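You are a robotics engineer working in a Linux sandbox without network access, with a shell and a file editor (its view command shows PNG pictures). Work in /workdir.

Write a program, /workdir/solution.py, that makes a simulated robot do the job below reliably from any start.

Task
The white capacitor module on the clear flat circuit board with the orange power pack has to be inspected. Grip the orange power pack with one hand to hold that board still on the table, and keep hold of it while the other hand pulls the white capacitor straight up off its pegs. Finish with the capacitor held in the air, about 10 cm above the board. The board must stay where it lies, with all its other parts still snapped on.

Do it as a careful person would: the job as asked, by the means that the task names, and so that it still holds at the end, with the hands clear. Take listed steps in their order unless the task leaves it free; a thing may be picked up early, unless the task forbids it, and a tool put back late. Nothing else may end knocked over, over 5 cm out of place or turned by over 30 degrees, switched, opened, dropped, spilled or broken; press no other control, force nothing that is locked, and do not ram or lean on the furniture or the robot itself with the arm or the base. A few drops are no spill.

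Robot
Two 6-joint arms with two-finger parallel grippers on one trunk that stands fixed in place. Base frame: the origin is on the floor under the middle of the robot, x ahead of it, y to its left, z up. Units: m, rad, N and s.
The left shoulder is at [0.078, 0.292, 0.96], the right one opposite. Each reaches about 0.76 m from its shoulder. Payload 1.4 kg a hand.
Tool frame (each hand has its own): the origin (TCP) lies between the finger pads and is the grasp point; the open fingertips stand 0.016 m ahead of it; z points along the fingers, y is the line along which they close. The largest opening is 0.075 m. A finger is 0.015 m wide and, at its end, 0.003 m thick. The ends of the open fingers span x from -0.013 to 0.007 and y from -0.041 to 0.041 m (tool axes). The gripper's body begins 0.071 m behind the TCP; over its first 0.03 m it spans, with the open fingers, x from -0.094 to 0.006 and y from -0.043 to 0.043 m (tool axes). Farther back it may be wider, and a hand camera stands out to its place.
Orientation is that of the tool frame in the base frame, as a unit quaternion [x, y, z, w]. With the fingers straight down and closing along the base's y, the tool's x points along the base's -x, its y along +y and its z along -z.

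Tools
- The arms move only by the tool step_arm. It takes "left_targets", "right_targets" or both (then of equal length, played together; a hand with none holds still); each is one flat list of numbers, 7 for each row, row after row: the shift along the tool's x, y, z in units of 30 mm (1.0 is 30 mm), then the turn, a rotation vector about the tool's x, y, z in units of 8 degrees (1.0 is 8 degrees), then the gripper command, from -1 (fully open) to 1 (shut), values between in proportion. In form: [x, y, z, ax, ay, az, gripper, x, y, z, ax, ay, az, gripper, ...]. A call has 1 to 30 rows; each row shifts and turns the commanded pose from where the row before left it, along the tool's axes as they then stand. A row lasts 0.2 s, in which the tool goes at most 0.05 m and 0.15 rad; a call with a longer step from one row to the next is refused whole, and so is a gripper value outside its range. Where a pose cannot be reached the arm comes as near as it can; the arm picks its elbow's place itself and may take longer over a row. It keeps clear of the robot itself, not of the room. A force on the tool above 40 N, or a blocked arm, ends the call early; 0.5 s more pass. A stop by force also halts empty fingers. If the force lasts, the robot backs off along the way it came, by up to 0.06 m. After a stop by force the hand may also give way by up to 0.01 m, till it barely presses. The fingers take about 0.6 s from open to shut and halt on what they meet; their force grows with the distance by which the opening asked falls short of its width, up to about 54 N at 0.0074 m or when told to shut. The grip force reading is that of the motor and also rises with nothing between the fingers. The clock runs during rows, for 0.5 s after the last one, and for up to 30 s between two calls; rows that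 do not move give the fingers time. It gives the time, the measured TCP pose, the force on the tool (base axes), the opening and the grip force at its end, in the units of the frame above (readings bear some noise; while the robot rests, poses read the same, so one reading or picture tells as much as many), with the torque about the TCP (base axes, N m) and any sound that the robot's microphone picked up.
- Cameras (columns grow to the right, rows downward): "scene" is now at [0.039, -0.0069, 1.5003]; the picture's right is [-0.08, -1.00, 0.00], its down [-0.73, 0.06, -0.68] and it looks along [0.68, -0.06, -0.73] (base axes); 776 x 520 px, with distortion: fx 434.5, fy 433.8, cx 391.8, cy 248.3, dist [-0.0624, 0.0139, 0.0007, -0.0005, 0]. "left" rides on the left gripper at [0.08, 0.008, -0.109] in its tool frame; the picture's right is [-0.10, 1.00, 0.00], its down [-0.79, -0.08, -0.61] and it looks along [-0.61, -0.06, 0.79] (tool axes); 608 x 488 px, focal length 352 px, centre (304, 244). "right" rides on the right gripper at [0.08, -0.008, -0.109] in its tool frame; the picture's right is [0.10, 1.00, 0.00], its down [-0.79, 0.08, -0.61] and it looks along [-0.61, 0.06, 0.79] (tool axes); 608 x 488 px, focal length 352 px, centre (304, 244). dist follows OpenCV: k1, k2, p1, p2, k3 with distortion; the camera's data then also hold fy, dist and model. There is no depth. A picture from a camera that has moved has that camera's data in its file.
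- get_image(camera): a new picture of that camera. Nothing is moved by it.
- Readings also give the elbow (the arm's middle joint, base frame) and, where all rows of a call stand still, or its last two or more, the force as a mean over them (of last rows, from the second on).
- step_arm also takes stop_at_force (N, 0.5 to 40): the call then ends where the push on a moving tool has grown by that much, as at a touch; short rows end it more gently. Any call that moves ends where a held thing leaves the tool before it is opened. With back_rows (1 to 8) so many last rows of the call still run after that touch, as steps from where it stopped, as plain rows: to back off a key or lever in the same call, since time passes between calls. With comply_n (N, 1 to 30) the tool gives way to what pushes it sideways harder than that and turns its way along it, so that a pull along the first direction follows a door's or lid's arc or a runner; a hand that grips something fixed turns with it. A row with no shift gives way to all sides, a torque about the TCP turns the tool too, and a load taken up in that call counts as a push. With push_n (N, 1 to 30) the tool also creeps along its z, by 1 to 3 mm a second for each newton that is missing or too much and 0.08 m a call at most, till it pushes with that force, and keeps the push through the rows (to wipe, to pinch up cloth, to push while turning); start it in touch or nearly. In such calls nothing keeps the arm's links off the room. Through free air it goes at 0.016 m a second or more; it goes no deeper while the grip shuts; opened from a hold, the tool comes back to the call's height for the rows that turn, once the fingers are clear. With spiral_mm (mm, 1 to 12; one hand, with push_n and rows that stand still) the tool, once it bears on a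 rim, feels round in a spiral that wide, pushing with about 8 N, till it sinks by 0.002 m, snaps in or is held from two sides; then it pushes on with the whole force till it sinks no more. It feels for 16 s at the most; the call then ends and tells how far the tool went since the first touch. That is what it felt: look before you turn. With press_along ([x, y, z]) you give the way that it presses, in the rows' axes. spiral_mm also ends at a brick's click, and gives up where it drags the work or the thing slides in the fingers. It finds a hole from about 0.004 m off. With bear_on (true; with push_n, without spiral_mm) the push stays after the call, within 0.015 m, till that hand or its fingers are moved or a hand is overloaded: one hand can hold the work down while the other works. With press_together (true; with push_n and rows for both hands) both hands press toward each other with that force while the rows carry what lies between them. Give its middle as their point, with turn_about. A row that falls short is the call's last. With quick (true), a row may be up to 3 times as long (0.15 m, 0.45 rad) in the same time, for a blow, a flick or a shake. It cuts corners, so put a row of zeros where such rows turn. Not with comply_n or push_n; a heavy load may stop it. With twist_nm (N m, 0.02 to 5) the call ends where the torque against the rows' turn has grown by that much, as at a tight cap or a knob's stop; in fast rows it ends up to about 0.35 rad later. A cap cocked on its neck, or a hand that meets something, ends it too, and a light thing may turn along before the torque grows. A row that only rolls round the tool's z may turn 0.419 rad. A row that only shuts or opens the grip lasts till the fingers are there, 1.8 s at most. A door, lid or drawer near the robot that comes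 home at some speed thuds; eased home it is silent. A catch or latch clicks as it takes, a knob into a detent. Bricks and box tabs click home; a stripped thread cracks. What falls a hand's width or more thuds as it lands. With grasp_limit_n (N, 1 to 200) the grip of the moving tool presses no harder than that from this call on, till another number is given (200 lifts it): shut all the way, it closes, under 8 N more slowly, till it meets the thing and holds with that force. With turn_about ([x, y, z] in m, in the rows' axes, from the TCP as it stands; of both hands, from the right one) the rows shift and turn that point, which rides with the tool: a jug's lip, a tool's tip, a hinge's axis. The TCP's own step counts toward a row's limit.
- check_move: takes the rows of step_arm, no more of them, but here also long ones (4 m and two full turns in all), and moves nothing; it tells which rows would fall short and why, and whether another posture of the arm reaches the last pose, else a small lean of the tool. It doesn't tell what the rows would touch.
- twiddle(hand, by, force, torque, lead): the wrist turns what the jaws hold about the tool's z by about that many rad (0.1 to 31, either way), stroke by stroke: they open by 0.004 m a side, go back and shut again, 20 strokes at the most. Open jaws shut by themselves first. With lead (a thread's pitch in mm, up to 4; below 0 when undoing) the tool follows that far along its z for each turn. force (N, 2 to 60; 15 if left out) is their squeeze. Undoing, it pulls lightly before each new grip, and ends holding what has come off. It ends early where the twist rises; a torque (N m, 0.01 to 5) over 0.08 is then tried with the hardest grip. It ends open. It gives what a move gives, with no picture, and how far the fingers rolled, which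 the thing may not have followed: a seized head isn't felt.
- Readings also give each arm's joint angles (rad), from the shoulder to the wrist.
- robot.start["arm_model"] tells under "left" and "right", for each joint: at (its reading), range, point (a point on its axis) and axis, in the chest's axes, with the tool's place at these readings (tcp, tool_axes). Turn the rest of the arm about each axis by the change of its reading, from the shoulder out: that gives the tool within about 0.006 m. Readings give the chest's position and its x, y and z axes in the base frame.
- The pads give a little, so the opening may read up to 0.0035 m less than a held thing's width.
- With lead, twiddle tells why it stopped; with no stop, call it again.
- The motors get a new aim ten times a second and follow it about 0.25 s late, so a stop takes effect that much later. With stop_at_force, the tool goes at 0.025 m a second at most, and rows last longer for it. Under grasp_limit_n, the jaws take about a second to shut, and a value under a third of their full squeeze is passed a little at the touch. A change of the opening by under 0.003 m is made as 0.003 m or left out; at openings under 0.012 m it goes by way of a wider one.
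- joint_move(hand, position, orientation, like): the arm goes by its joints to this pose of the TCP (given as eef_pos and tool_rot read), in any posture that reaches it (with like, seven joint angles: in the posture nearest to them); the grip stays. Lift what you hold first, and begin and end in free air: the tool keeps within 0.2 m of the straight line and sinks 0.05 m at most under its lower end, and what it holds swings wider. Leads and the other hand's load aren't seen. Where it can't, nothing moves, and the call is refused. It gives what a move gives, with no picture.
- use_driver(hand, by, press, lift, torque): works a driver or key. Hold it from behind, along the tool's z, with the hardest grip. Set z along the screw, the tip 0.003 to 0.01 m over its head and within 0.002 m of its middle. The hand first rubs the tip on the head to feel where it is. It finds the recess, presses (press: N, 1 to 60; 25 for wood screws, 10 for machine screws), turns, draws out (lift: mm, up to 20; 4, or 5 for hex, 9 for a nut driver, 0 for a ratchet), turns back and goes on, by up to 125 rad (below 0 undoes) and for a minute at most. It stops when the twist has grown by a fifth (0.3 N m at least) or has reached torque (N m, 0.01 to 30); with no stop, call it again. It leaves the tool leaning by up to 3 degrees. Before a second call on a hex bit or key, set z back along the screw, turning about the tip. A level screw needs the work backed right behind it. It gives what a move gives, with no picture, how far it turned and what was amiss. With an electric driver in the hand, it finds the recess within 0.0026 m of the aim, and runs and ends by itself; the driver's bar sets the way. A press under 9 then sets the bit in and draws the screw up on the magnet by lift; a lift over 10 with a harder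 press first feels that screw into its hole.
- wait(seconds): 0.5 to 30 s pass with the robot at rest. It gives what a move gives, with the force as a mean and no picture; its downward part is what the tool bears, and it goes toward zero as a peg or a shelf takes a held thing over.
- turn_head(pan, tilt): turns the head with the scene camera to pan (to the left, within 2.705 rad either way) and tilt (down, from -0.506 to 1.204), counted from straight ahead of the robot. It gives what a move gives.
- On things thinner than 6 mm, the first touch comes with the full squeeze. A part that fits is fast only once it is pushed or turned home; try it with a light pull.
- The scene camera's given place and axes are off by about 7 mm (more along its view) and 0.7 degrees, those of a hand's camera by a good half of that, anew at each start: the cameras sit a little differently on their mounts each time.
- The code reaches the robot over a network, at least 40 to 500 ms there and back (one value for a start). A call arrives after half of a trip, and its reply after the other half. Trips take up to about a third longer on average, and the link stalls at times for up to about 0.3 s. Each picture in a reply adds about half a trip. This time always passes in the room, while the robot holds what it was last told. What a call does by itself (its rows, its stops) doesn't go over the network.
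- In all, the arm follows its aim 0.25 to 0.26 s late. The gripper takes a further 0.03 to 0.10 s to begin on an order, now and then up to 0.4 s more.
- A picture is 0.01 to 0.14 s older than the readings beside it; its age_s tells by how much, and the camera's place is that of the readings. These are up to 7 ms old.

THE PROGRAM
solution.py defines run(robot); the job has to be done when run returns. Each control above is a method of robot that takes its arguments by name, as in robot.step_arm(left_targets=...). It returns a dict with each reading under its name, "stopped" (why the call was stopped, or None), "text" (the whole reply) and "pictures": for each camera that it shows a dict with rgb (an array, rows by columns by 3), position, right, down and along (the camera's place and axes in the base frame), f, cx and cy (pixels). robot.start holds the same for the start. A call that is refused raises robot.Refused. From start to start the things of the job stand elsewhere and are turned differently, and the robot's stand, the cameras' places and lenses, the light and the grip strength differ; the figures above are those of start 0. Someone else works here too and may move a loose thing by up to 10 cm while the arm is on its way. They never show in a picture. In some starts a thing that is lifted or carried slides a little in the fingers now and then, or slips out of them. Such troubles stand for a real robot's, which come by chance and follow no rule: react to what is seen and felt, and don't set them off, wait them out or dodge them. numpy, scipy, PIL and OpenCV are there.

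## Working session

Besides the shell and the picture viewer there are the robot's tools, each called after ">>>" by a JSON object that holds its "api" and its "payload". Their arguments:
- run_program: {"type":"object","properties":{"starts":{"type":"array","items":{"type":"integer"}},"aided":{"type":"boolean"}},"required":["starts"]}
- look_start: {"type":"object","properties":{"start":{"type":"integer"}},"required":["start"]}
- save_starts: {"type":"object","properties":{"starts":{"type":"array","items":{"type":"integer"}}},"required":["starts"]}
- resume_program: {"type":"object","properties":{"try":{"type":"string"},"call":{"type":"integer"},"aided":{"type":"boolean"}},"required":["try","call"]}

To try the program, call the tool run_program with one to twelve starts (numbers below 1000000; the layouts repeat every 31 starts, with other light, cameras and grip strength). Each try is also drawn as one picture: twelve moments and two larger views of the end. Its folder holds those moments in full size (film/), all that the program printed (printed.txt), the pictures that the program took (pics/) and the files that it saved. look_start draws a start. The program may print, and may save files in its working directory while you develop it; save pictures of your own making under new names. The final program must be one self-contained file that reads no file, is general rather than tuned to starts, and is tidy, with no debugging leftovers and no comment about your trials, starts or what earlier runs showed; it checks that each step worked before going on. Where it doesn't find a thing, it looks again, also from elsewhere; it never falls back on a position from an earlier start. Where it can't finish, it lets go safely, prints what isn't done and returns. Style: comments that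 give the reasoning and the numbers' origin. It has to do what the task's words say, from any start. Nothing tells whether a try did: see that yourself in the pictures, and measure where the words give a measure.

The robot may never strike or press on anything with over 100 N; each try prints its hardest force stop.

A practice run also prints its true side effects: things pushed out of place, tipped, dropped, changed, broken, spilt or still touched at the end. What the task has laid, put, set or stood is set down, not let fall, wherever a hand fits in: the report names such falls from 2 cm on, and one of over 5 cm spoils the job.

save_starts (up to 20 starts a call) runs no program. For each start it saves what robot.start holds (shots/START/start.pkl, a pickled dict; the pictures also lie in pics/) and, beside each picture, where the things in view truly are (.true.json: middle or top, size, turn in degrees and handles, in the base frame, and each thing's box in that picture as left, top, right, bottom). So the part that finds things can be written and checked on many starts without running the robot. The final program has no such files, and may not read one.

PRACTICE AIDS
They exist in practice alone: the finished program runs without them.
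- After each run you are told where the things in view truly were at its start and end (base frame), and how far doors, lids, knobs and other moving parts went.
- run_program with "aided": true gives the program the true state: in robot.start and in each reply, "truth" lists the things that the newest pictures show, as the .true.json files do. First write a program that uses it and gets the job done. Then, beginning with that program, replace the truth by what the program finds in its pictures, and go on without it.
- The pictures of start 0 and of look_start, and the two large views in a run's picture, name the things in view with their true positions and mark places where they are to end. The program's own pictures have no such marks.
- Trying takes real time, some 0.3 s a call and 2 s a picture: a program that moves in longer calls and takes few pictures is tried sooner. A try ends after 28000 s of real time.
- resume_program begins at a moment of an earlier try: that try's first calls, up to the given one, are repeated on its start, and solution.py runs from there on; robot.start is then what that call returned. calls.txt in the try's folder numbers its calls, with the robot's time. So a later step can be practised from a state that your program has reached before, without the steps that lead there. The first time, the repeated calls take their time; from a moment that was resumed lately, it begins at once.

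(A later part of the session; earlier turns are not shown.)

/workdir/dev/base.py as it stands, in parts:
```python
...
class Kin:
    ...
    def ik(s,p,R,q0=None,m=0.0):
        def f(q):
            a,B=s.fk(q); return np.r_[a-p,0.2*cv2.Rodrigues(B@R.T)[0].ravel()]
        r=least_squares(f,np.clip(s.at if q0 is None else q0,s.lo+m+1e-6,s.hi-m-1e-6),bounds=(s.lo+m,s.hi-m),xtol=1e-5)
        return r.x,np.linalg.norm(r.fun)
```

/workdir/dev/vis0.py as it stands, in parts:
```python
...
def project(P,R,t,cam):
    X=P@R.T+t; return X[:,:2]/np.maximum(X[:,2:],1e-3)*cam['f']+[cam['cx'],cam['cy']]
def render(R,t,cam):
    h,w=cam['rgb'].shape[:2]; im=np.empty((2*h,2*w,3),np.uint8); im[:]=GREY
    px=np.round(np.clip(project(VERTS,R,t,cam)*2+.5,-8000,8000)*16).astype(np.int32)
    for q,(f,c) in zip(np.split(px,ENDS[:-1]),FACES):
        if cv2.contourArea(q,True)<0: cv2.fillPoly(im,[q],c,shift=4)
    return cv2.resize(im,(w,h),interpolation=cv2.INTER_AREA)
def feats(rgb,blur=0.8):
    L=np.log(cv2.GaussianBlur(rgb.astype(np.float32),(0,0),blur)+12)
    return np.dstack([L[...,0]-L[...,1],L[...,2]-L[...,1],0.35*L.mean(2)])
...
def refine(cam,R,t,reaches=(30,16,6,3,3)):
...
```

```bash
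cd /workdir; cat runs/007_start1/printed.txt | cut -c1-330; cat runs/007_start1/calls.txt | cut -c1-200
```

```text
1 left tip [-44.14 121.67 120.3 ] lag [-4.33  0.22  0.3 ] [-0.2   0.46 -0.68] F [-4.9, 1.8, -0.7] M [0.0, 0.04, -0.01] gap 0.0751 0.2 None t 2.0
   cal [ 79.87   5.92 -95.13]
   2 left look 36 36 tip [-47.   123.92 117.85] rot [ -0.34 -18.63  -2.12] o [545.17 100.83 802.43] yaw 21.46 E [-0.91  2.72  0.  ]
3 right tip [-78.7  -89.35  96.79] lag [2.89 0.48 6.8 ] [ 1.08 -1.11  0.25] F [-6.9, -5.8, -0.1] M [0.07, -0.03, 0.07] gap 0.0751 0.0 None t 6.3
   cal [  82.47   -6.61 -110.68]
   4 right look 0 0 tip [-78.7  -89.35  96.78] rot [  0.67 -17.41   0.16] o [540.    99.99 800.  ] yaw 20.0 E [-0.  0. -0.]
5 right tip [-93.49 -92.32  13.23] lag [ -5.62  -5.84 -20.09] [-1.38  2.81  0.24] F [13.8, 7.9, 0.0] M [0.0, 0.11, 0.01] gap 0.0751 0.1 None t 7.5
6 right tip [-76.12 -87.45  53.08] lag [-1.13 -2.66 -6.99] [-0.43  1.09  0.36] F [-4.0, -3.7, -0.4] M [0.05, -0.05, 0.05] gap 0.0751 0.1 None t 8.3
   7 right look 31 33 tip [-81.22 -96.86  50.37] rot [ -0.94 -13.97   1.23] o [542.63 109.04 802.78] yaw 19.03 E [-2.68  3.25  0.  ]
8 right tip [-80.94 -96.9   50.77] lag [-0.93 -2.56 -6.59] [-0.58  0.84  0.1 ] F [0.7, -0.8, -1.7] M [0.02, 0.03, 0.04] gap 0.064 0.1 None t 10.2
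9 right tip [-81.21 -89.79  21.82] lag [ 0.03 -3.02 -6.76] [-0.68  0.66  0.09] F [11.5, 7.2, 0.0] M [-0.05, 0.02, 0.01] gap 0.064 0.1 None t 12.1
10 right tip [-82.38 -89.39  21.53] lag [-0.22 -3.48 -7.24] [-0.81  0.59  0.08] F [5.7, 3.3, 0.0] M [-0.06, 0.05, 0.02] gap 0.064 0.0 None t 12.9
   11 right look 20 24 tip [-82.75 -89.69  20.91] rot [ -0.61 -15.81  -0.14] o [542.41 109.49 803.39] yaw 19.26 E [-3.17  3.31  0.  ]
12 right tip [-81.18 -87.    16.  ] lag [-0.21 -1.39 -5.73] [-0.55  0.27 -0.06] F [7.3, 3.1, -0.4] M [-0.05, 0.04, 0.02] gap 0.064 0.1 None t 14.7
13 right tip [-82.06 -88.08  15.51] lag [-0.59 -0.61 -4.72] [-0.34  0.18 -0.19] F [3.4, 3.5, -0.5] M [-0.06, 0.01, -0.02] gap 0.064 0.0 None t 15.7
14 right tip [-82.53 -88.11  15.21] lag [-1.37 -0.02 -4.01] [-0.06  0.21 -0.08] F [1.3, 0.7, 0.2] M [-0.06, -0.02, -0.04] gap 0.064 0.0 None t 16.5
15 right tip [-83.2  -89.68  15.31] lag [-1.47 -1.62 -3.91] [-0.42  0.27 -0.13] F [-2.2, -1.9, 0.9] M [-0.03, -0.13, -0.02] gap 0.0522 7.1 None t 19.7
      truth [('capac', [0.507, 0.193, 0.81], 20.0, 0, [0.805, 0.816]), ('circu', [0.54, 0.101, 0.804], 20.0, 0, [0.8, 0.807]), ('power', [0.508, -0.015, 0.816], 20.0, 0, [0.805, 0.828])]
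16 right tip [-83.2  -89.68  15.31] lag [-1.47 -1.62 -3.91] [-0.42  0.27 -0.13] F [-2.7, -2.0, 0.1] M [-0.03, -0.12, 0.06] gap 0.0522 6.8 None t 21.0
      truth [('capac', [0.507, 0.193, 0.81], 20.0, 0, [0.805, 0.816]), ('circu', [0.54, 0.101, 0.804], 20.0, 0, [0.8, 0.807]), ('power', [0.508, -0.015, 0.816], 20.0, 0, [0.805, 0.828])]
17 right tip [-83.04 -89.53  15.11] lag [-1.37 -1.42  0.89] [-0.42  0.27 -0.13] F [2.9, 2.2, 0.1] M [-0.08, 0.03, -0.02] gap 0.0522 7.2 None t 22.2
      truth [('capac', [0.507, 0.193, 0.81], 20.0, 0, [0.805, 0.816]), ('circu', [0.54, 0.101, 0.804], 20.0, 0, [0.8, 0.807]), ('power', [0.508, -0.015, 0.816], 20.0, 0, [0.805, 0.828])]
18 right tip [-82.91 -89.15  14.71] lag [-1.37 -1.02  5.49] [-0.42  0.27 -0.13] F [2.6, 1.9, 3.1] M [-0.09, 0.01, 0.04] gap 0.0522 7.1 None t 23.4
      truth [('capac', [0.507, 0.193, 0.81], 20.0, 0, [0.805, 0.816]), ('circu', [0.54, 0.101, 0.804], 20.0, 0, [0.8, 0.807]), ('power', [0.508, -0.015, 0.816], 20.0, 0, [0.805, 0.828])]
19 right tip [-82.69 -89.64  14.41] lag [-1.07 -1.42 10.19] [-0.4   0.04 -0.03] F [4.0, 3.6, 4.4] M [-0.19, 0.07, -0.03] gap 0.0522 7.0 None t 24.6
      truth [('capac', [0.507, 0.193, 0.81], 20.0, 0, [0.805, 0.816]), ('circu', [0.54, 0.101, 0.804], 20.0, 0, [0.8, 0.807]), ('power', [0.508, -0.015, 0.816], 20.0, 0, [0.805, 0.828])]
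20 right tip [-82.74 -89.4   14.4 ] lag [-1.27 -1.22 10.19] [-0.36 -0.2  -0.03] F [3.9, 3.4, 4.0] M [-0.19, 0.08, -0.03] gap 0.0522 15.2 None t 26.6
      truth [('capac', [0.507, 0.193, 0.81], 20.0, 0, [0.805, 0.816]), ('circu', [0.54, 0.101, 0.804], 20.0, 0, [0.8, 0.807]), ('power', [0.508, -0.015, 0.816], 20.0, 0, [0.805, 0.828])]
21 right tip [-82.62 -89.65  14.4 ] lag [-1.07 -1.42 10.19] [-0.36 -0.2  -0.03] F [4.0, 3.9, 4.0] M [-0.21, 0.14, -0.02] gap 0.0518 16.5 None t 28.6
      truth [('capac', [0.507, 0.193, 0.81], 20.0, 0, [0.805, 0.816]), ('circu', [0.54, 0.101, 0.804], 20.0, 0, [0.8, 0.807]), ('power', [0.508, -0.015, 0.816], 20.0, 0, [0.805, 0.828])]
22 right tip [-82.8  -89.34  14.5 ] lag [-1.37 -1.22 10.29] [-0.23 -0.3  -0.01] F [4.0, 2.0, 4.3] M [-0.14, 0.13, 0.0] gap 0.0518 27.4 None t 30.6
      truth [('capac', [0.507, 0.193, 0.81], 20.0, 0, [0.805, 0.816]), ('circu', [0.54, 0.101, 0.804], 20.0, 0, [0.8, 0.807]), ('power', [0.508, -0.015, 0.816], 20.0, 0, [0.805, 0.828])]
   !! 23 ['heard: pop, pop']
23 right tip [-82.65 -89.43  15.  ] lag [-1.17 -1.22 10.79] [-0.36 -0.2  -0.03] F [-4.2, -3.2, 1.9] M [-0.08, -0.01, -0.05] gap 0.0511 31.2 None t 32.6
      truth [('capac', [0.507, 0.193, 0.81], 20.0, 0, [0.805, 0.816]), ('circu', [0.54, 0.101, 0.804], 20.0, 0, [0.8, 0.807]), ('power', [0.508, -0.015, 0.816], 20.0, 1, [0.804, 0.828])]
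24 right tip [-81.98 -89.83  17.9 ] lag [-0.47 -1.42 13.69] [-0.21 -0.41 -0.02] F [0.5, 1.8, 5.2] M [-0.2, -0.01, -0.05] gap 0.0496 48.3 None t 34.6
      truth [('capac', [0.507, 0.193, 0.81], 20.0, 0, [0.805, 0.816]), ('circu', [0.54, 0.101, 0.804], 20.0, 0, [0.8, 0.807]), ('power', [0.509, -0.015, 0.818], 19.0, 4, [0.804, 0.833])]
   25 right look 15 25 tip [-83.29 -88.04  16.86] rot [  0.04 -18.05   0.18] o [544.54 108.43 804.42] yaw 19.3 E [-2.61  1.96  0.  ]
1 2.0 s step_arm
2 2.1 s get_image
3 6.3 s step_arm
4 6.4 s get_image
5 7.5 s step_arm
6 8.3 s step_arm
7 8.4 s get_image
8 10.2 s step_arm
9 12.1 s step_arm
10 12.9 s step_arm
11 13.0 s get_image
12 14.7 s step_arm
13 15.7 s step_arm
14 16.5 s step_arm
15 19.7 s step_arm
16 21.0 s step_arm
17 22.2 s step_arm
18 23.4 s step_arm
19 24.6 s step_arm
20 26.6 s step_arm
21 28.6 s step_arm
22 30.6 s step_arm
23 32.6 s step_arm
24 34.6 s step_arm
25 34.6 s get_image
```

View /workdir/start0/pics/000_scene.png

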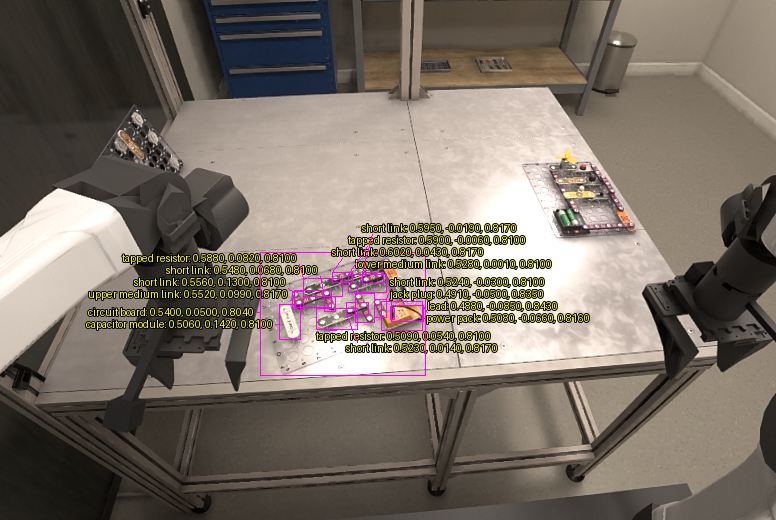

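```bash
cd /workdir; cat > /tmp/a.py <<'E'
import sys; sys.path.insert(0,'dev')
from base import *
for run in ('007_start1','007_start0','007_start21'):
    log=pickle.load(open(f'runs/{run}/log.pkl','rb'))
    K=Kin(log[0],'right')
    print(run,K.lo,K.hi)
    for i,r in enumerate(log[:16]):
        if 'cmd_right' in r:
            q=np.array(r['right_joint angles'])[K.use]
            qc,e=K.ik(*r['cmd_right'],q)
            print(i,'q',q,'dq(cmd-q)',qc-q,round(e,4),'p',r['right_eef_pos'],r['clock'])
log=pickle.load(open('runs/007_start1/log.pkl','rb'))
print(log[3]['text']);print(log[5]['text'])
E
python3 /tmp/a.py
```

```text
007_start1 [-2.5831 -1.5359  0.0349 -1.5359  0.0349 -2.0595] [3.0194 2.0595 3.0543 1.5359 3.1067 2.0595]
3 q [0.585 1.077 0.449 1.318 1.628 0.223] dq(cmd-q) [ 0.003   0.0305 -0.0356  0.0309  0.0081  0.007 ] 0.0 p [0.4971, -0.0109, 0.9137] 6.3
5 q [0.586 1.096 0.74  1.114 1.634 0.229] dq(cmd-q) [ 0.006  -0.0422  0.0037 -0.0147  0.009   0.0079] 0.0 p [0.4857, -0.0177, 0.83] 7.5
6 q [0.59  1.005 0.763 1.066 1.639 0.229] dq(cmd-q) [ 0.0037 -0.014   0.0015 -0.0053  0.0068  0.0088] 0.0 p [0.4987, -0.0082, 0.87] 8.3
8 q [0.592 1.004 0.763 1.066 1.644 0.234] dq(cmd-q) [ 0.0017 -0.013   0.0015 -0.0053  0.0018  0.0038] 0.0 p [0.4989, -0.0081, 0.8704] 10.2
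9 q [0.6   0.96  0.965 0.871 1.642 0.26 ] dq(cmd-q) [ 0.004  -0.0176  0.0097 -0.0068 -0.0023  0.0056] 0.0 p [0.4959, -0.002, 0.8415] 12.1
10 q [0.602 0.955 0.977 0.866 1.642 0.26 ] dq(cmd-q) [ 0.0026 -0.0135 -0.0016  0.     -0.0054  0.0071] 0.0 p [0.4947, -0.002, 0.8412] 12.9
12 q [0.602 0.953 1.    0.833 1.63  0.262] dq(cmd-q) [ 0.0002 -0.0106  0.0005  0.0009 -0.0039  0.0016] 0.0 p [0.4952, 0.0008, 0.8363] 14.7
13 q [0.6   0.953 1.002 0.834 1.63  0.26 ] dq(cmd-q) [-0.001  -0.0071 -0.0032  0.0048 -0.0053 -0.0021] 0.0 p [0.4948, -0.0005, 0.8358] 15.7
14 q [0.599 0.953 1.002 0.836 1.627 0.257] dq(cmd-q) [-0.001  -0.0027 -0.0079  0.0063 -0.0014 -0.003 ] 0.0 p [0.4944, -0.0007, 0.8355] 16.5
15 q [0.599 0.953 1.002 0.84  1.632 0.255] dq(cmd-q) [-0.001  -0.0027 -0.0079  0.0023 -0.0064 -0.001 ] 0.0 p [0.4943, -0.0023, 0.8356] 19.7
007_start0 [-2.5831 -1.5359  0.0349 -1.5359  0.0349 -2.0595] [3.0194 2.0595 3.0543 1.5359 3.1067 2.0595]
3 q [0.503 0.84  0.904 1.119 1.609 0.147] dq(cmd-q) [ 0.0006  0.0214 -0.0256  0.0067  0.0042  0.0017] 0.0 p [0.4919, -0.0624, 0.9102] 7.0
5 q [0.504 0.853 1.079 0.906 1.618 0.199] dq(cmd-q) [ 0.0011  0.0177 -0.005  -0.0004  0.0042  0.0061] 0.0 p [0.4976, -0.0573, 0.8607] 9.2
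6 q [0.504 0.857 1.089 0.901 1.618 0.204] dq(cmd-q) [ 0.001   0.0081  0.0085 -0.0058  0.0059  0.007 ] 0.0 p [0.4956, -0.0582, 0.8566] 10.7
8 q [0.503 0.857 1.089 0.901 1.618 0.208] dq(cmd-q) [ 0.002   0.0081  0.0085 -0.0058  0.0059  0.003 ] 0.0 p [0.4957, -0.0587, 0.8562] 13.3
9 q [0.506 0.86  1.141 0.84  1.618 0.208] dq(cmd-q) [ 0.0004  0.0085  0.0201 -0.0194  0.0034 -0.0018] 0.0 p [0.495, -0.058, 0.842] 15.0
10 q [0.504 0.862 1.159 0.82  1.618 0.204] dq(cmd-q) [ 0.0019  0.0045  0.018  -0.0161  0.0012 -0.0022] 0.0 p [0.495, -0.0586, 0.8366] 16.2
12 q [0.504 0.864 1.171 0.799 1.614 0.204] dq(cmd-q) [ 0.0008  0.0048  0.0221 -0.0169  0.0014 -0.0028] 0.0 p [0.4951, -0.0583, 0.8325] 18.7
13 q [0.503 0.864 1.178 0.796 1.616 0.202] dq(cmd-q) [ 0.0018  0.0048  0.0151 -0.0139 -0.0006 -0.0008] 0.0 p [0.4949, -0.0593, 0.8309] 22.0
14 q [0.504 0.864 1.178 0.796 1.616 0.202] dq(cmd-q) [ 0.0008  0.0048  0.0151 -0.0139 -0.0006 -0.0008] 0.0 p [0.4947, -0.0588, 0.831] 23.6
15 q [0.503 0.864 1.18  0.794 1.616 0.202] dq(cmd-q) [ 0.0018  0.0107  0.0228 -0.0274 -0.0006 -0.0008] 0.0 p [0.495, -0.0593, 0.8307] 25.1
007_start21 [-2.5831 -1.5359  0.0349 -1.5359  0.0349 -2.0595] [3.0194 2.0595 3.0543 1.5359 3.1067 2.0595]
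3 q [0.463 0.897 0.815 1.004 1.613 0.105] dq(cmd-q) [ 0.0013  0.0163 -0.0089  0.0017  0.0046  0.0004] 0.0 p [0.5411, -0.0623, 0.9127] 6.5
5 q [0.464 0.934 0.962 0.827 1.623 0.11 ] dq(cmd-q) [ 0.0042  0.0112  0.0098 -0.0044  0.0082  0.0017] 0.0 p [0.5458, -0.0606, 0.8583] 8.2
6 q [0.468 0.934 0.99  0.817 1.63  0.115] dq(cmd-q) [ 0.0023  0.0045  0.0037 -0.0001  0.0048  0.0009] 0.0 p [0.5408, -0.0619, 0.8505] 9.4
8 q [0.469 0.934 1.    0.81  1.63  0.115] dq(cmd-q) [ 0.0013  0.0045 -0.0063  0.0069  0.0048  0.0009] 0.0 p [0.5399, -0.0623, 0.848] 11.5
9 q [0.468 0.934 1.018 0.773 1.628 0.115] dq(cmd-q) [-0.0002  0.0077  0.0153 -0.0143 -0.0015 -0.002 ] 0.0 p [0.5438, -0.0613, 0.8442] 12.7
10 q [0.468 0.932 1.063 0.731 1.623 0.112] dq(cmd-q) [-0.0006  0.0115 -0.0063  0.0042 -0.0035 -0.0032] 0.0 p [0.5409, -0.061, 0.8336] 14.2
12 q [0.466 0.944 1.058 0.728 1.618 0.108] dq(cmd-q) [-0.0018  0.0147 -0.0111 -0.001  -0.0033 -0.001 ] 0.0 p [0.5419, -0.0618, 0.8292] 16.0
13 q [0.466 0.953 1.033 0.733 1.618 0.11 ] dq(cmd-q) [-0.0011  0.0107  0.0059 -0.0084 -0.0013 -0.0002] 0.0 p [0.5457, -0.0595, 0.8315] 17.0
14 q [0.464 0.953 1.047 0.721 1.618 0.11 ] dq(cmd-q) [ 0.0008  0.0053  0.0109 -0.0068 -0.0003  0.0005] 0.0 p [0.5451, -0.06, 0.8285] 18.1
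15 q [0.464 0.951 1.052 0.714 1.623 0.108] dq(cmd-q) [ 0.0008  0.0073  0.0059  0.0002 -0.0053  0.0025] 0.0 p [0.546, -0.0608, 0.8281] 21.0
clock: 6.3
left_eef_pos: [0.4564, 0.1991, 0.9374]
left_tool_rot: [-0.165, 0.968, 0.031, 0.185]
left_force: [-4.1, 1.4, -0.3]
left_moment: [-0.06, 0.04, -0.03]
left_finger_gap: 0.0751
left_gripper_force: 0.1
left_joint angles: [0.278, 0.382, 0.0, 1.532, 0.913, 1.784, 0.581]
left_elbow: [0.1739, 0.2668, 1.2052]
right_eef_pos: [0.4971, -0.0109, 0.9137]
right_tool_rot: [-0.173, 0.973, 0.032, 0.148]
right_force: [-6.9, -5.8, -0.1]
right_moment: [0.07, -0.03, 0.07]
right_finger_gap: 0.0751
right_gripper_force: 0.0
right_joint angles: [0.585, 1.077, 0.0, 0.449, 1.318, 1.628, 0.223]
right_elbow: [0.27, -0.161, 1.0851]
right joints allow a turn about the tool's z of: [1.745, -2.269]
chest position: [0.0001, 0.0002, 0.9601]
chest axes: [[1.0, 0.0, 0.0], [0.0, 1.0, 0.0], [0.0, 0.0, 1.0]]
head pan, tilt: [-0.257, 0.974]
clock: 7.5
left_eef_pos: [0.4565, 0.1991, 0.9374]
left_tool_rot: [-0.165, 0.968, 0.031, 0.185]
left_force: [-3.0, 1.5, -0.8]
left_moment: [-0.02, 0.06, -0.05]
left_finger_gap: 0.0751
left_gripper_force: 0.1
left_joint angles: [0.278, 0.382, 0.0, 1.532, 0.913, 1.784, 0.581]
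left_elbow: [0.1739, 0.2668, 1.2052]
right_eef_pos: [0.4857, -0.0177, 0.83]
right_tool_rot: [-0.174, 0.98, 0.009, 0.1]
right_force: [13.8, 7.9, 0.0]
right_moment: [0.0, 0.11, 0.01]
right_finger_gap: 0.0751
right_gripper_force: 0.1
right_joint angles: [0.586, 1.096, 0.0, 0.74, 1.114, 1.634, 0.229]
right_elbow: [0.272, -0.1588, 1.081]
right joints allow a turn about the tool's z of: [1.745, -2.269]
chest position: [0.0001, 0.0002, 0.9601]
chest axes: [[1.0, 0.0, 0.0], [0.0, 1.0, 0.0], [0.0, 0.0, 1.0]]
head pan, tilt: [-0.257, 0.974]
```

```bash
cd /workdir; grep -v truth runs/007_start21/printed.txt | cut -c1-230; grep truth runs/007_start21/printed.txt | cut -c140-260; ls runs/007_start21/pics runs/007_start21/film; cat shots/0/pics/000_scene.json; python3 -c "
import pickle
s=pickle.load(open('shots/0/start.pkl','rb'))
print(s.keys()); print({k:(v if k!='rgb' else v.shape) for k,v in s['pictures']['scene'].items()})"
```

```text
1 left tip [-42.66 120.05 120.9 ] lag [-2.53 -0.78  0.9 ] [-0.27 -0.05 -0.46] F [-8.7, 3.0, -3.1] M [-0.04, 0.0, 0.02] gap 0.0749 0.1 None t 2.0
   cal [  79.93   11.1  -108.58]
   2 left look 30 31 tip [-44.44 121.81 118.78] rot [  0.62 -19.57   2.52] o [586.22  44.58 802.1 ] yaw 16.97 E [-0.36  2.39  0.  ]
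3 right tip [-82.74 -88.72  95.86] lag [-0.89 -0.11  5.85] [ 0.41 -0.33 -0.01] F [-7.9, -4.9, -2.7] M [0.04, -0.03, 0.04] gap 0.0749 0.1 None t 6.5
   cal [  83.87   -8.21 -111.37]
   4 right look 41 43 tip [-83.02 -89.04  97.28] rot [  0.75 -24.74   0.27] o [591.04  50.16 798.58] yaw 19.56 E [ 0.47 -0.14  0.  ]
5 right tip [-78.09 -89.17  42.88] lag [2.73 0.94 8.71] [ 0.73 -0.76  0.17] F [5.2, 1.9, 1.9] M [-0.02, 0.12, 0.0] gap 0.0749 0.1 None t 8.2
6 right tip [-83.5  -88.8   35.05] lag [1.35 0.69 3.78] [ 0.49 -0.44  0.13] F [-0.3, -0.2, 0.6] M [0.03, 0.03, 0.04] gap 0.0749 0.0 None t 9.4
   7 right look 25 35 tip [-83.83 -89.3   35.06] rot [ -0.44 -23.42  -0.09] o [590.88  50.77 798.57] yaw 19.71 E [ 0.13 -0.05  0.  ]
8 right tip [-84.88 -89.4   32.56] lag [0.45 0.29 1.28] [ 0.35 -0.24  0.11] F [0.9, -0.7, 1.6] M [0.05, 0.06, -0.02] gap 0.064 0.0 None t 11.5
9 right tip [-80.59 -89.71  28.78] lag [1.95 0.17 8.05] [ 0.15 -0.47 -0.24] F [3.2, 1.7, 2.4] M [-0.04, 0.08, -0.01] gap 0.064 0.1 None t 12.7
10 right tip [-83.24 -88.39  18.18] lag [0.55 0.34 4.23] [ 0.09 -0.56 -0.22] F [2.1, 1.8, 1.0] M [-0.04, 0.06, -0.03] gap 0.064 0.0 None t 14.2
   11 right look 16 20 tip [-84.87 -88.39  18.94] rot [ -0.23 -23.87   0.03] o [592.3   51.29 797.8 ] yaw 19.75 E [-0.07  0.09  0.  ]
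12 right tip [-84.25 -89.41  14.54] lag [-1.34 -0.77  4.28] [-0.01 -0.26 -0.07] F [-6.8, -3.5, 0.7] M [-0.02, -0.03, -0.05] gap 0.064 0.1 None t 16.0
13 right tip [-79.75 -88.51  16.85] lag [0.56 0.41 6.63] [ 0.11 -0.4  -0.01] F [1.8, 0.6, 0.9] M [-0.07, 0.05, 0.01] gap 0.064 0.1 None t 17.0
14 right tip [-80.52 -88.78  13.85] lag [1.87 1.09 5.98] [ 0.2  -0.43  0.06] F [1.8, 1.4, 1.4] M [-0.06, 0.02, 0.0] gap 0.064 0.1 None t 18.1
15 right tip [-79.86 -89.92  13.45] lag [2.77 0.29 5.58] [ 0.04 -0.8   0.  ] F [0.7, 0.3, 1.3] M [-0.08, -0.07, -0.03] gap 0.0563 7.3 None t 21.0
16 right tip [-79.89 -90.01  13.45] lag [2.77 0.19 5.58] [ 0.04 -0.8   0.  ] F [1.0, -0.2, 0.6] M [-0.11, -0.05, -0.01] gap 0.0563 7.6 None t 22.4
17 right tip [-80.01 -88.24  13.55] lag [ 2.07  1.79 10.68] [ 0.12 -0.78  0.14] F [6.9, 3.3, 3.7] M [-0.12, 0.05, 0.03] gap 0.0563 6.7 None t 23.7
18 right tip [-79.76 -89.63  12.85] lag [ 2.77  0.59 14.98] [ 0.04 -0.8   0.  ] F [4.7, 2.5, 6.5] M [-0.23, 0.05, -0.06] gap 0.0563 6.5 None t 25.0
19 right tip [-79.77 -89.36  12.36] lag [ 2.57  0.79 19.48] [ 0.21 -1.13  0.03] F [-2.8, -0.6, 6.7] M [-0.14, -0.06, -0.04] gap 0.0563 6.7 None t 26.2
20 right tip [-79.59 -89.56  12.57] lag [ 2.77  0.69 19.68] [ 0.12 -1.26  0.01] F [2.6, 3.3, 5.1] M [-0.14, 0.09, 0.0] gap 0.056 14.5 None t 28.3
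21 right tip [-79.53 -89.69  12.57] lag [ 2.87  0.59 19.68] [ 0.12 -1.26  0.01] F [2.1, 1.4, 6.8] M [-0.14, 0.05, 0.0] gap 0.056 16.1 None t 30.3
22 right tip [-79.42 -89.69  12.57] lag [ 2.97  0.59 19.68] [ 0.25 -1.24 -0.08] F [2.9, 0.8, 5.1] M [-0.17, 0.05, -0.03] gap 0.0556 26.1 None t 32.4
23 right tip [-79.39 -89.69  12.47] lag [ 2.97  0.59 19.58] [ 0.27 -1.35 -0.08] F [-2.9, -0.5, 5.1] M [-0.12, 0.03, -0.01] gap 0.0556 32.0 None t 34.4
   !! 24 ['heard: pop, pop']
24 right tip [-78.55 -89.95  14.08] lag [ 3.77  0.69 21.18] [ 0.07 -1.64 -0.01] F [-0.4, -0.4, 6.2] M [-0.25, 0.01, -0.03] gap 0.0514 54.5 None t 36.5
   25 right look 19 24 tip [-77.94 -89.41  13.49] rot [ -0.32 -25.76   0.46] o [592.82  50.35 798.4 ] yaw 19.36 E [ 0.17 -0.47 -0.  ]
558, -0.066, 0.816], 20.0, 0, [0.805, 0.828])]
558, -0.066, 0.816], 20.0, 0, [0.805, 0.828])]
558, -0.066, 0.816], 20.0, 0, [0.805, 0.828])]
558, -0.066, 0.816], 20.0, 0, [0.805, 0.828])]
558, -0.066, 0.816], 20.0, 0, [0.805, 0.828])]
558, -0.066, 0.816], 20.0, 0, [0.805, 0.828])]
559, -0.066, 0.816], 20.0, 0, [0.805, 0.828])]
559, -0.066, 0.816], 20.0, 0, [0.805, 0.828])]
559, -0.066, 0.816], 20.0, 0, [0.805, 0.828])]
0.559, -0.065, 0.816], 20.0, 1, [0.804, 0.828])]
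runs/007_start21/film:
00_0s.png
01_7s.png
02_7s.png
03_13s.png
04_18s.png
05_18s.png
06_24s.png
07_24s.png
08_30s.png
09_36s.png
10_36s.png
11_37s.png

runs/007_start21/pics:
000_left.json
000_left.png
000_right.json
000_right.png
000_scene.json
000_scene.png
002_left.json
002_left.png
005_right.json
005_right.png
008_right.json
008_right.png
013_right.json
013_right.png
031_right.json
031_right.png
{"position": [0.039, -0.0069, 1.5003], "right": [-0.0808, -0.9967, 0.0], "down": [-0.7285, 0.059, -0.6825], "along": [0.6803, -0.0551, -0.7309], "f": 434.5, "cx": 391.8, "cy": 248.3, "fy": 433.8, "dist": [-0.0624, 0.0139, 0.0007, -0.0005, 0], "model": "radial", "age_s": 0.029}dict_keys(['stopped', 'text', 'clock', 'left_eef_pos', 'left_tool_rot', 'left_force', 'left_moment', 'left_finger_gap', 'left_gripper_force', 'left_joint angles', 'left_elbow', 'right_eef_pos', 'right_tool_rot', 'right_force', 'right_moment', 'right_finger_gap', 'right_gripper_force', 'right_joint angles', 'right_elbow', 'chest position', 'chest axes', 'head pan, tilt', 'pictures', 'arm_model'])
{'position': array([ 0.039 , -0.0069,  1.5003]), 'right': array([-0.0808, -0.9967,  0.    ]), 'down': array([-0.7285,  0.059 , -0.6825]), 'along': array([ 0.6803, -0.0551, -0.7309]), 'f': 434.5, 'cx': 391.8, 'cy': 248.3, 'fy': 433.8, 'dist': array([-0.0624,  0.0139,  0.0007, -0.0005,  0.    ]), 'model': 'radial', 'age_s': 0.029, 'rgb': (520, 776, 3)}
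```

```bash
cd /workdir; cat > dev/s1.py <<'E'
import sys,time,glob,json,pickle; sys.path.insert(0,'dev')
from vis0 import *
np.set_printoptions(precision=3, suppress=True, linewidth=200)
def Rz(a): return Rot.from_euler('z',a).as_matrix()
def pinhole(c):
    c=dict(c)
    if 'dist' in c:
        K=np.array([[c['f'],0,c['cx']],[0,c['fy'],c['cy']],[0,0,1]]); K2=K.copy(); K2[1,1]=c['f']
        c['rgb']=cv2.undistort(c['rgb'],K,np.array(c['dist']),None,K2)
    return c
CELL=0.004
def band(F,m):
    g=lambda a,s:cv2.GaussianBlur(a,(0,0),s)
    m=m.astype(np.float32)[...,None]*np.ones(3,np.float32)
    B=(g(F*m,0.9)/(g(m,0.9)+1e-3)-g(F*m,6)/(g(m,6)+1e-3))*m
    return B
def make_templates():
    N=80; cam=dict(rgb=np.zeros((2*N,2*N,3)),f=2*10/CELL,cx=N-.5,cy=N-.5); out=[]
    for yaw in np.radians(np.arange(0,360,6)):
        A=np.diag([1.,-1,-1])
        im=render(A@Rz(yaw),np.array([0,0,10.]),cam)
        F=cv2.resize(feats(im),(N,N),interpolation=cv2.INTER_AREA)
        T=band(F,np.ones((N,N)))*[1,1,LW]; out.append((yaw,(T/np.linalg.norm(T)).astype(np.float32)))
    return out
LW=float(sys.argv[1]) if len(sys.argv)>1 else 0.5
TEMPLATES=make_templates()
def search(cam,A,pc,heights,keep=4):
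    F=feats(cam['rgb']); H,W=F.shape[:2]; cands=[]
    xs=np.arange(0.1,1.1,CELL); ys=np.arange(0.7,-0.7,-CELL)
    for z in heights:
        x2=np.arange(0.1-CELL/4,1.1-CELL/4,CELL/2)[:2*len(xs)]; y2=np.arange(0.7+CELL/4,-0.7+CELL/4,-CELL/2)[:2*len(ys)]
        G=np.stack([*np.meshgrid(x2,y2),np.full((len(y2),len(x2)),z+0.013)],-1).reshape(-1,3)
        px=project(G,A,-A@pc,cam).reshape(len(y2),len(x2),2).astype(np.float32)
        m=(px[...,0]>0)&(px[...,0]<W-1)&(px[...,1]>0)&(px[...,1]<H-1)
        P=cv2.resize(cv2.remap(F,px,None,cv2.INTER_LINEAR,borderMode=cv2.BORDER_REPLICATE),(len(xs),len(ys)),interpolation=cv2.INTER_AREA)
        B=band(P,m[::2,::2])*np.float32([1,1,LW])
        e=cv2.GaussianBlur((B**2).sum(2),(0,0),8); B/=np.sqrt(e+0.03**2)[...,None]
        S=np.array([cv2.matchTemplate(B,T,cv2.TM_CCORR) for _,T in TEMPLATES])
        for k in range(2):
            i,r,c=np.unravel_index(S.argmax(),S.shape)
            cands.append((S[i,r,c],np.array([xs[c]+39.5*CELL,ys[r]-39.5*CELL,z]),TEMPLATES[i][0]))
            S[:,max(r-4,0):r+5,max(c-4,0):c+5]=0
    return sorted(cands,key=lambda c:-c[0])[:keep]
if __name__=='__main__':
  for s in range(31):
    st=pickle.load(open(f'shots/{s}/start.pkl','rb'))
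    tr=[t for n in('scene','left','right') for t in (lambda j:j if isinstance(j,list) else j['things'])(json.load(open(glob.glob(f'shots/{s}/pics/*{n}*.true.json')[0]))) if t['name']=='circuit board']
    for n in('scene','left','right'):
        cam=pinhole(st['pictures'][n]); A=np.array([cam['right'],cam['down'],cam['along']]); t0=time.time()
        C=search(cam,A,cam['position'],[0.8],2); t1=time.time()-t0; o=[]
        for sc,p,yaw in C:
            R,t,M,e=refine(cam,A@Rz(yaw),A@(p-cam['position']),reaches=(6,4,3,3) if n=='scene' else (30,16,6,3,3))
            pp=A.T@t+cam['position']; 
            o.append(f"{sc:5.1f} d{np.round((p[:2]-tr[0]['centre'][:2])*1e3) if tr else p} y{np.degrees(yaw):4.0f} in {(e<1.2).sum():2d}/{len(e):2d} {np.round((pp-np.r_[tr[0]['centre'][:2],.8])*1e3) if tr else pp}")
        print(s,n[:2],f'{t1:.1f}',' | '.join(o))
E
python3 -c "
import json;j=json.load(open('/workdir/shots/0/pics/000_scene.true.json'));print(type(j), (j[0] if isinstance(j,list) else j.keys()))"; timeout 550 python3 dev/s1.py 0.5
```

```text
<class 'dict'> dict_keys(['time_s', 'things'])
0 sc 0.6  38.2 d[6. 8.] y  18 in 45/45 [2. 7. 2.] |  22.4 d[-14.  -0.] y  30 in 44/44 [2. 7. 2.]
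0 le 0.5  17.1 d[ 2. -4.] y  24 in 19/19 [ 1. -3.  3.] |  10.2 d[  6. -24.] y  24 in 19/19 [ 1. -3.  3.]
0 ri 0.5  17.5 d[ 22. -20.] y  18 in  0/ 0 [ 260.  222. -166.] |  13.5 d[ 42. -28.] y   6 in  6/ 8 [ 162.   83. -100.]
1 sc 0.5  38.0 d[14. -6.] y  18 in 45/46 [ 9. -7.  3.] |  22.3 d[ -6. -14.] y  30 in 45/46 [ 9. -7.  4.]
1 le 0.5  14.2 d[38.  2.] y  18 in 32/33 [ 9.  4. 23.] |   7.8 d[ 70. -34.] y 138 in  0/ 0 [ 70. -34.  -0.]
1 ri 0.5  20.6 d[ 10. -22.] y  30 in 11/11 [ 17. -19.   4.] |  19.1 d[ 30. -10.] y  18 in 10/11 [ 24. -14.  -2.]
2 sc 0.5  36.6 d[-10.   8.] y  24 in 45/45 [  3.   8. -11.] |  22.3 d[10. 12.] y  12 in 45/45 [  2.   8. -11.]
2 le 0.5  20.9 d[-10.  -8.] y  18 in 17/19 [ -6. -11.  -3.] |  11.9 d[ 30. -32.] y 354 in 15/16 [ -8. -11.  -0.]
2 ri 0.5  19.3 d[-10. -16.] y  18 in  9/10 [  6.   7. -11.] |  16.5 d[-30. -28.] y  30 in  9/10 [ 3.  4. -9.]
3 sc 0.5  36.0 d[-18.  -0.] y  18 in 46/47 [ -6.  -1. -16.] |  20.9 d[-38.  -8.] y  30 in 46/47 [ -6.  -1. -16.]
3 le 0.4  18.3 d[ 6. -4.] y  18 in 19/19 [ 7. -5. -1.] |  11.5 d[ 42. -36.] y   0 in 19/19 [ 7. -5. -0.]
3 ri 0.4  26.8 d[10.  4.] y  18 in 23/24 [-2.  2. 14.] |  19.8 d[-10.  -0.] y  24 in 24/24 [-2.  2. 13.]
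4 sc 0.4  37.8 d[14. -2.] y  18 in 45/46 [ 20.  -5. -13.] |  23.8 d[ -6. -10.] y  30 in 45/46 [ 20.  -5. -12.]
4 le 0.4  15.4 d[ 50. -38.] y  18 in 10/11 [ 23. -14.  20.] |  14.6 d[ 42. -18.] y  18 in 10/11 [ 24. -14.  19.]
4 ri 0.4  14.5 d[-10.  10.] y  24 in  0/ 0 [-18.  18.   1.] |  13.8 d[-130. -186.] y 168 in  0/ 0 [-130. -186.    0.]
5 sc 0.4  37.3 d[-6. -6.] y  18 in 45/45 [ 0. -6. -9.] |  22.5 d[-26. -14.] y  30 in 45/45 [ 0. -6. -9.]
5 le 0.4  23.5 d[ 2. -2.] y  18 in 20/21 [ 2. -3. -0.] |  12.9 d[ 42. -30.] y 354 in  0/ 0 [ 12. -19.  -9.]
5 ri 0.4  19.5 d[-26. -34.] y  24 in 10/10 [ -5. -12. -11.] |  16.7 d[ -2. -26.] y  12 in 10/10 [  2.  -4. -17.]
6 sc 0.4  32.5 d[-18.   4.] y  18 in 35/36 [-15.   2.  -7.] |  18.6 d[-38.  -0.] y  30 in 35/35 [-15.   2.  -7.]
6 le 0.4  13.2 d[  6. -12.] y  12 in 20/20 [ -1. -12.   7.] |   7.6 d[  6. -32.] y  18 in 20/20 [ -1. -12.   7.]
6 ri 0.4  31.2 d[  6. -20.] y  18 in 28/29 [  6. -20.  -5.] |  23.8 d[-14. -28.] y  30 in 28/29 [  5. -20.  -4.]
7 sc 0.4  36.7 d[12. -0.] y  18 in 39/42 [ 4. -0.  6.] |  22.3 d[-8. -8.] y  30 in 40/42 [ 4. -0.  6.]
7 le 0.4  25.3 d[12. -4.] y  18 in 38/38 [ 6. -7.  2.] |  13.9 d[32.  8.] y   6 in 38/38 [ 6. -7.  2.]
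7 ri 0.4  23.4 d[28. -0.] y  18 in 15/17 [ 11. -12.   8.] |  18.1 d[  8. -12.] y  30 in 15/17 [ 12. -11.   7.]
8 sc 0.4  37.8 d[14.  8.] y  18 in 46/47 [ 2.  7. 15.] |  21.6 d[-6. -0.] y  30 in 46/47 [ 2.  7. 15.]
8 le 0.4  17.3 d[14. 16.] y  18 in 20/20 [11. 15.  4.] |  11.9 d[18. -4.] y  18 in 21/21 [11. 15.  4.]
8 ri 0.4  14.6 d[-42.  -8.] y  30 in  6/ 7 [-32.  -2.  13.] |  12.0 d[-18.   4.] y  18 in  6/ 7 [-26.   4.   8.]
9 sc 0.4  38.8 d[10. -6.] y  18 in 43/46 [ 9. -8.  2.] |  21.1 d[-10. -14.] y  30 in 45/46 [ 8. -8.  3.]
9 le 0.4  18.5 d[ 18. -22.] y  12 in 15/16 [  1. -15.  15.] |  13.0 d[-26. -14.] y  36 in  0/ 0 [-79.  22.  41.]
9 ri 0.4   5.5 d[-126. -430.] y   6 in  0/ 0 [-126. -430.   -0.] |   5.4 d[-158. -446.] y  24 in  0/ 0 [-158. -446.   -0.]
10 sc 0.4  37.6 d[-2. 28.] y  18 in 44/45 [ 1. 26. -4.] |  22.6 d[-22.  20.] y  30 in 44/45 [ 1. 26. -4.]
10 le 0.4  13.1 d[ 6. -4.] y  18 in 18/18 [-0. -1.  6.] |   7.8 d[ 10. -24.] y  18 in 20/20 [ 0. -1.  6.]
10 ri 0.4  15.8 d[ 74. -40.] y 354 in  0/ 0 [ -94. -177.   93.] |  15.8 d[ 38. -24.] y  12 in  7/ 8 [  5. -48.  16.]
11 sc 0.5  38.0 d[10. -6.] y  18 in 47/47 [14. -9. -6.] |  21.6 d[-10. -14.] y  30 in 47/47 [14. -9. -6.]
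11 le 0.4  19.9 d[10. 10.] y  24 in 15/16 [10. 10.  4.] |  13.6 d[-30.  18.] y  42 in  0/ 0 [-67.  41.  26.]
11 ri 0.5   9.9 d[-26. -14.] y  36 in  0/ 0 [-26. -14.  -0.] |   9.6 d[-6.  6.] y  24 in  0/ 0 [-6.  6. -0.]
12 sc 0.4  37.7 d[-10.  14.] y  18 in 46/47 [-8. 12. -6.] |  23.7 d[-30.   6.] y  30 in 46/47 [-8. 12. -7.]
12 le 0.5  20.6 d[-14.   6.] y  18 in 18/18 [-3.  0. -9.] |  12.3 d[ 22. -14.] y   0 in 18/18 [-3.  0. -9.]
12 ri 0.6  18.6 d[10.  6.] y  18 in  8/ 8 [-7. -6. 11.] |  14.3 d[30.  2.] y   6 in  6/ 7 [ 98.  59. -61.]
13 sc 0.6  37.0 d[ 6. 10.] y  18 in 46/46 [-6.  9. 13.] |  23.3 d[-14.   2.] y  30 in 45/46 [-6.  8. 13.]
13 le 0.7  18.5 d[ 2. -2.] y  24 in 21/21 [11. -2. -3.] |  11.3 d[ 10. -22.] y  24 in 20/20 [11. -2. -3.]
13 ri 0.7  15.4 d[26. 26.] y  18 in 14/14 [-1.  1. 22.] |  14.9 d[-14.  22.] y  36 in  7/ 8 [-26.  22.  18.]
14 sc 0.7  36.3 d[14. 10.] y  18 in 42/43 [8. 9. 3.] |  23.8 d[-6.  2.] y  30 in 41/42 [8. 9. 3.]
14 le 0.6  16.1 d[ 26. -38.] y  12 in 16/17 [  3. -27.  21.] |  13.2 d[ 34. -58.] y  12 in 16/17 [  3. -27.  21.]
14 ri 0.6  14.9 d[ 90. -34.] y 342 in  7/ 9 [ 269.  151. -127.] |  13.6 d[102. -86.] y 318 in 10/12 [114. -26. -28.]
15 sc 0.6  36.9 d[ 2. -6.] y  18 in 42/43 [-3. -5.  5.] |  21.7 d[-18. -14.] y  30 in 42/43 [-2. -5.  4.]
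15 le 0.6   8.5 d[ 42. -22.] y  18 in 19/19 [  9. -20.  23.] |   7.6 d[122.  -2.] y 216 in  7/12 [186. -23. -67.]
15 ri 0.6  12.6 d[ 94. -26.] y 330 in  0/ 0 [ 94. -26.  -0.] |  11.5 d[-122. -138.] y 162 in  0/ 0 [-122. -138.   -0.]
16 sc 0.6  37.7 d[10.  4.] y  18 in 45/46 [5. 2. 7.] |  21.1 d[-10.  -4.] y  30 in 45/46 [5. 2. 7.]
16 le 0.5  17.9 d[-10. -20.] y  24 in 13/14 [ -9. -15.   7.] |  14.0 d[ 38. -44.] y   0 in  0/ 0 [ 38. -44.   0.]
16 ri 0.6  15.9 d[106. -40.] y 348 in  6/ 9 [185.  57. -81.] |  14.0 d[ 78. -16.] y   6 in 15/16 [ 49. -32.  15.]
17 sc 0.6  39.1 d[14. -4.] y  18 in 46/47 [ 3. -6. 13.] |  20.6 d[ -6. -16.] y  30 in 45/47 [ 3. -6. 14.]
17 le 0.6  19.5 d[ 2. 16.] y  18 in 12/13 [ 4.  9. -5.] |  13.2 d[-46.  28.] y  42 in  0/ 0 [-100.   73.   50.]
17 ri 0.6  13.0 d[ 6. 12.] y  36 in  7/ 8 [ 20. -16.  23.] |  12.8 d[-106. -160.] y 150 in  0/ 0 [-106. -160.   -0.]
18 sc 0.7  36.5 d[-2. -0.] y  18 in 38/39 [ 0. -3. -6.] |  23.3 d[-22.  -8.] y  30 in 38/39 [ 0. -3. -6.]
18 le 0.6  10.7 d[  6. -20.] y  18 in 19/19 [  0. -18.   8.] |   6.9 d[18. 44.] y  18 in  5/ 6 [ 484.  -81. -368.]
18 ri 0.6  16.4 d[10. 12.] y  24 in  8/ 9 [ 7.  5. 10.] |  13.1 d[-2. -8.] y  36 in  8/ 9 [10.  8.  9.]
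19 sc 0.6  20.6 d[14. -6.] y  18 in 35/35 [19. -8. -9.] |  14.8 d[ 174. -550.] y  54 in  4/ 5 [ 259. -614.  -71.]
19 le 0.6  22.3 d[-10.   6.] y  24 in 21/23 [-2.  3. -8.] |  13.1 d[ 30. -14.] y   0 in 21/23 [-1.  3. -8.]
19 ri 0.6  30.5 d[ 2. -6.] y  18 in 28/28 [ 3. -6.  3.] |  20.8 d[22.  2.] y   6 in 27/28 [ 3. -6.  3.]
20 sc 0.5  37.8 d[ 4. 14.] y  18 in 43/44 [ 8. 15. -4.] |  20.5 d[-16.   6.] y  30 in 43/44 [ 8. 15. -4.]
20 le 0.5  14.2 d[-24.  10.] y  18 in 21/21 [ -8.   7. -13.] |   9.2 d[-20. -10.] y  24 in 21/21 [ -8.   7. -13.]
20 ri 0.5  25.5 d[-4. -6.] y  24 in 16/17 [ 7. -2. -9.] |  19.0 d[-24. -18.] y  36 in 15/17 [  9.  -1. -11.]
21 sc 0.5  37.5 d[ 4. -0.] y  18 in 40/40 [ 4. -2. -3.] |  21.9 d[-16.  -8.] y  30 in 40/40 [ 3. -2. -2.]
21 le 0.5  12.1 d[ 20. -32.] y  18 in 23/23 [  1. -30.  13.] |   7.2 d[ 44. -68.] y 132 in  4/ 6 [ 163. -118. -112.]
21 ri 0.5  22.3 d[-24. -24.] y  24 in 14/17 [ -2.  -6. -12.] |  17.4 d[ -4. -16.] y  12 in 14/17 [ -1.  -5. -13.]
22 sc 0.5  38.5 d[28.  8.] y  18 in 43/45 [17.  8. 11.] |  21.6 d[ 8. -0.] y  30 in 43/45 [16.  8. 12.]
22 le 0.6  15.1 d[-24.  -0.] y  18 in 32/32 [-12.  -5.  -9.] |  11.4 d[ 304. -540.] y  84 in 19/24 [ 1285. -1580.  -538.]
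22 ri 0.5  22.4 d[-32.  -0.] y  18 in 12/15 [-25.  12.  -6.] |  18.6 d[-52. -12.] y  30 in 13/15 [-26.  12.  -6.]
23 sc 0.5  36.3 d[ 2. 12.] y  18 in 46/46 [1. 9. 2.] |  19.0 d[22. 20.] y   6 in 46/46 [1. 9. 2.]
23 le 0.5  20.8 d[-14.  12.] y  18 in 20/20 [ -3.   7. -11.] |  11.0 d[ 18. -12.] y   0 in 19/19 [ -3.   8. -11.]
23 ri 0.5  24.8 d[26.  8.] y  18 in 17/17 [15.  5. 11.] |  18.5 d[6. 4.] y  24 in 17/17 [15.  5. 11.]
24 sc 0.5  35.7 d[-2.  4.] y  18 in 45/45 [  7.   2. -11.] |  17.8 d[18. 12.] y   6 in 46/46 [  7.   2. -11.]
24 le 0.5  19.5 d[-26.  12.] y  18 in 13/17 [-15.   0. -13.] |  13.6 d[10. -4.] y   0 in  0/ 0 [ 18. -37. -43.]
24 ri 0.5  27.2 d[-10.  -0.] y  24 in 16/16 [-0.  3. -3.] |  20.7 d[10.  8.] y  12 in 15/15 [ 2.  4. -5.]
25 sc 0.5  37.9 d[6. 2.] y  18 in 43/43 [-3.  4.  9.] |  22.9 d[-14.  -6.] y  30 in 43/43 [-3.  4.  8.]
25 le 0.4  21.0 d[-6. -2.] y  18 in 18/18 [ 0. -5. -6.] |  11.9 d[ 30. -34.] y 354 in 17/17 [ 0. -5. -6.]
25 ri 0.5  19.4 d[14.  2.] y  18 in 11/11 [ 6. -1.  4.] |  15.4 d[ 54. -22.] y 354 in  4/ 8 [ 98.  50. -63.]
26 sc 0.4  36.1 d[4. 8.] y  18 in 38/41 [-2.  6.  5.] |  21.3 d[-16.  -0.] y  30 in 39/41 [-1.  5.  5.]
26 le 0.4  18.2 d[ 28. -16.] y  24 in 36/38 [  3. -12.  15.] |  11.4 d[ 28. -36.] y  30 in 36/38 [  3. -12.  15.]
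26 ri 0.4  21.7 d[32. -8.] y  18 in 18/19 [28. -8.  4.] |  16.4 d[52. -4.] y  12 in 19/19 [28. -8.  4.]
27 sc 0.4  38.5 d[10. -2.] y  18 in 45/45 [ 1. -3. 12.] |  20.3 d[-10. -10.] y  30 in 45/45 [ 1. -3. 12.]
27 le 0.4  14.2 d[ 10. -10.] y  18 in 15/15 [-3. -0. 16.] |  11.7 d[ -66. -254.] y 204 in  0/ 0 [ -66. -254.   -0.]
27 ri 0.4  20.9 d[ -6. -54.] y  24 in 11/12 [ 14. -39. -16.] |  16.1 d[-26. -66.] y  36 in  7/ 8 [ 158.   82. -127.]
28 sc 0.4  37.7 d[-6.  8.] y  24 in 45/47 [-0.  9. -5.] |  20.5 d[-26.   4.] y  30 in 45/47 [-0.  9. -5.]
28 le 0.4  14.4 d[ -2. -12.] y  18 in 19/19 [ -2. -11.   3.] |   9.7 d[  6. -32.] y  18 in 19/19 [ -2. -11.   3.]
28 ri 0.4  22.3 d[ -6. -36.] y  18 in 13/15 [ 12. -15. -16.] |  17.5 d[-26. -48.] y  30 in  7/ 7 [ 27.  -2. -29.]
29 sc 0.4  37.8 d[ 2. -4.] y  18 in 46/46 [  6.  -7. -10.] |  23.7 d[-18. -12.] y  30 in 46/46 [  6.  -7. -10.]
29 le 0.4  17.7 d[ 10. -36.] y  12 in 14/15 [ -6. -24.  14.] |  14.9 d[-10. -32.] y  24 in 14/14 [ -7. -23.  15.]
29 ri 0.4  24.8 d[18.  8.] y  18 in 16/16 [12.  6.  3.] |  19.2 d[-2. -0.] y  30 in 15/15 [16.  8.  1.]
30 sc 0.4  37.1 d[-10.   2.] y  18 in 39/40 [  1.  -1. -15.] |  20.9 d[-30.  -6.] y  30 in 39/40 [  1.  -1. -15.]
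30 le 0.4  14.5 d[-26.  14.] y  18 in 34/34 [ -7.   7. -13.] |   8.5 d[ 250. -482.] y  90 in 18/25 [ 599. -865. -204.]
30 ri 0.4  24.4 d[-46. -14.] y  24 in 13/14 [-34.  -0. -15.] |  19.3 d[-66. -30.] y  36 in 10/11 [-34.  -0. -13.]
```

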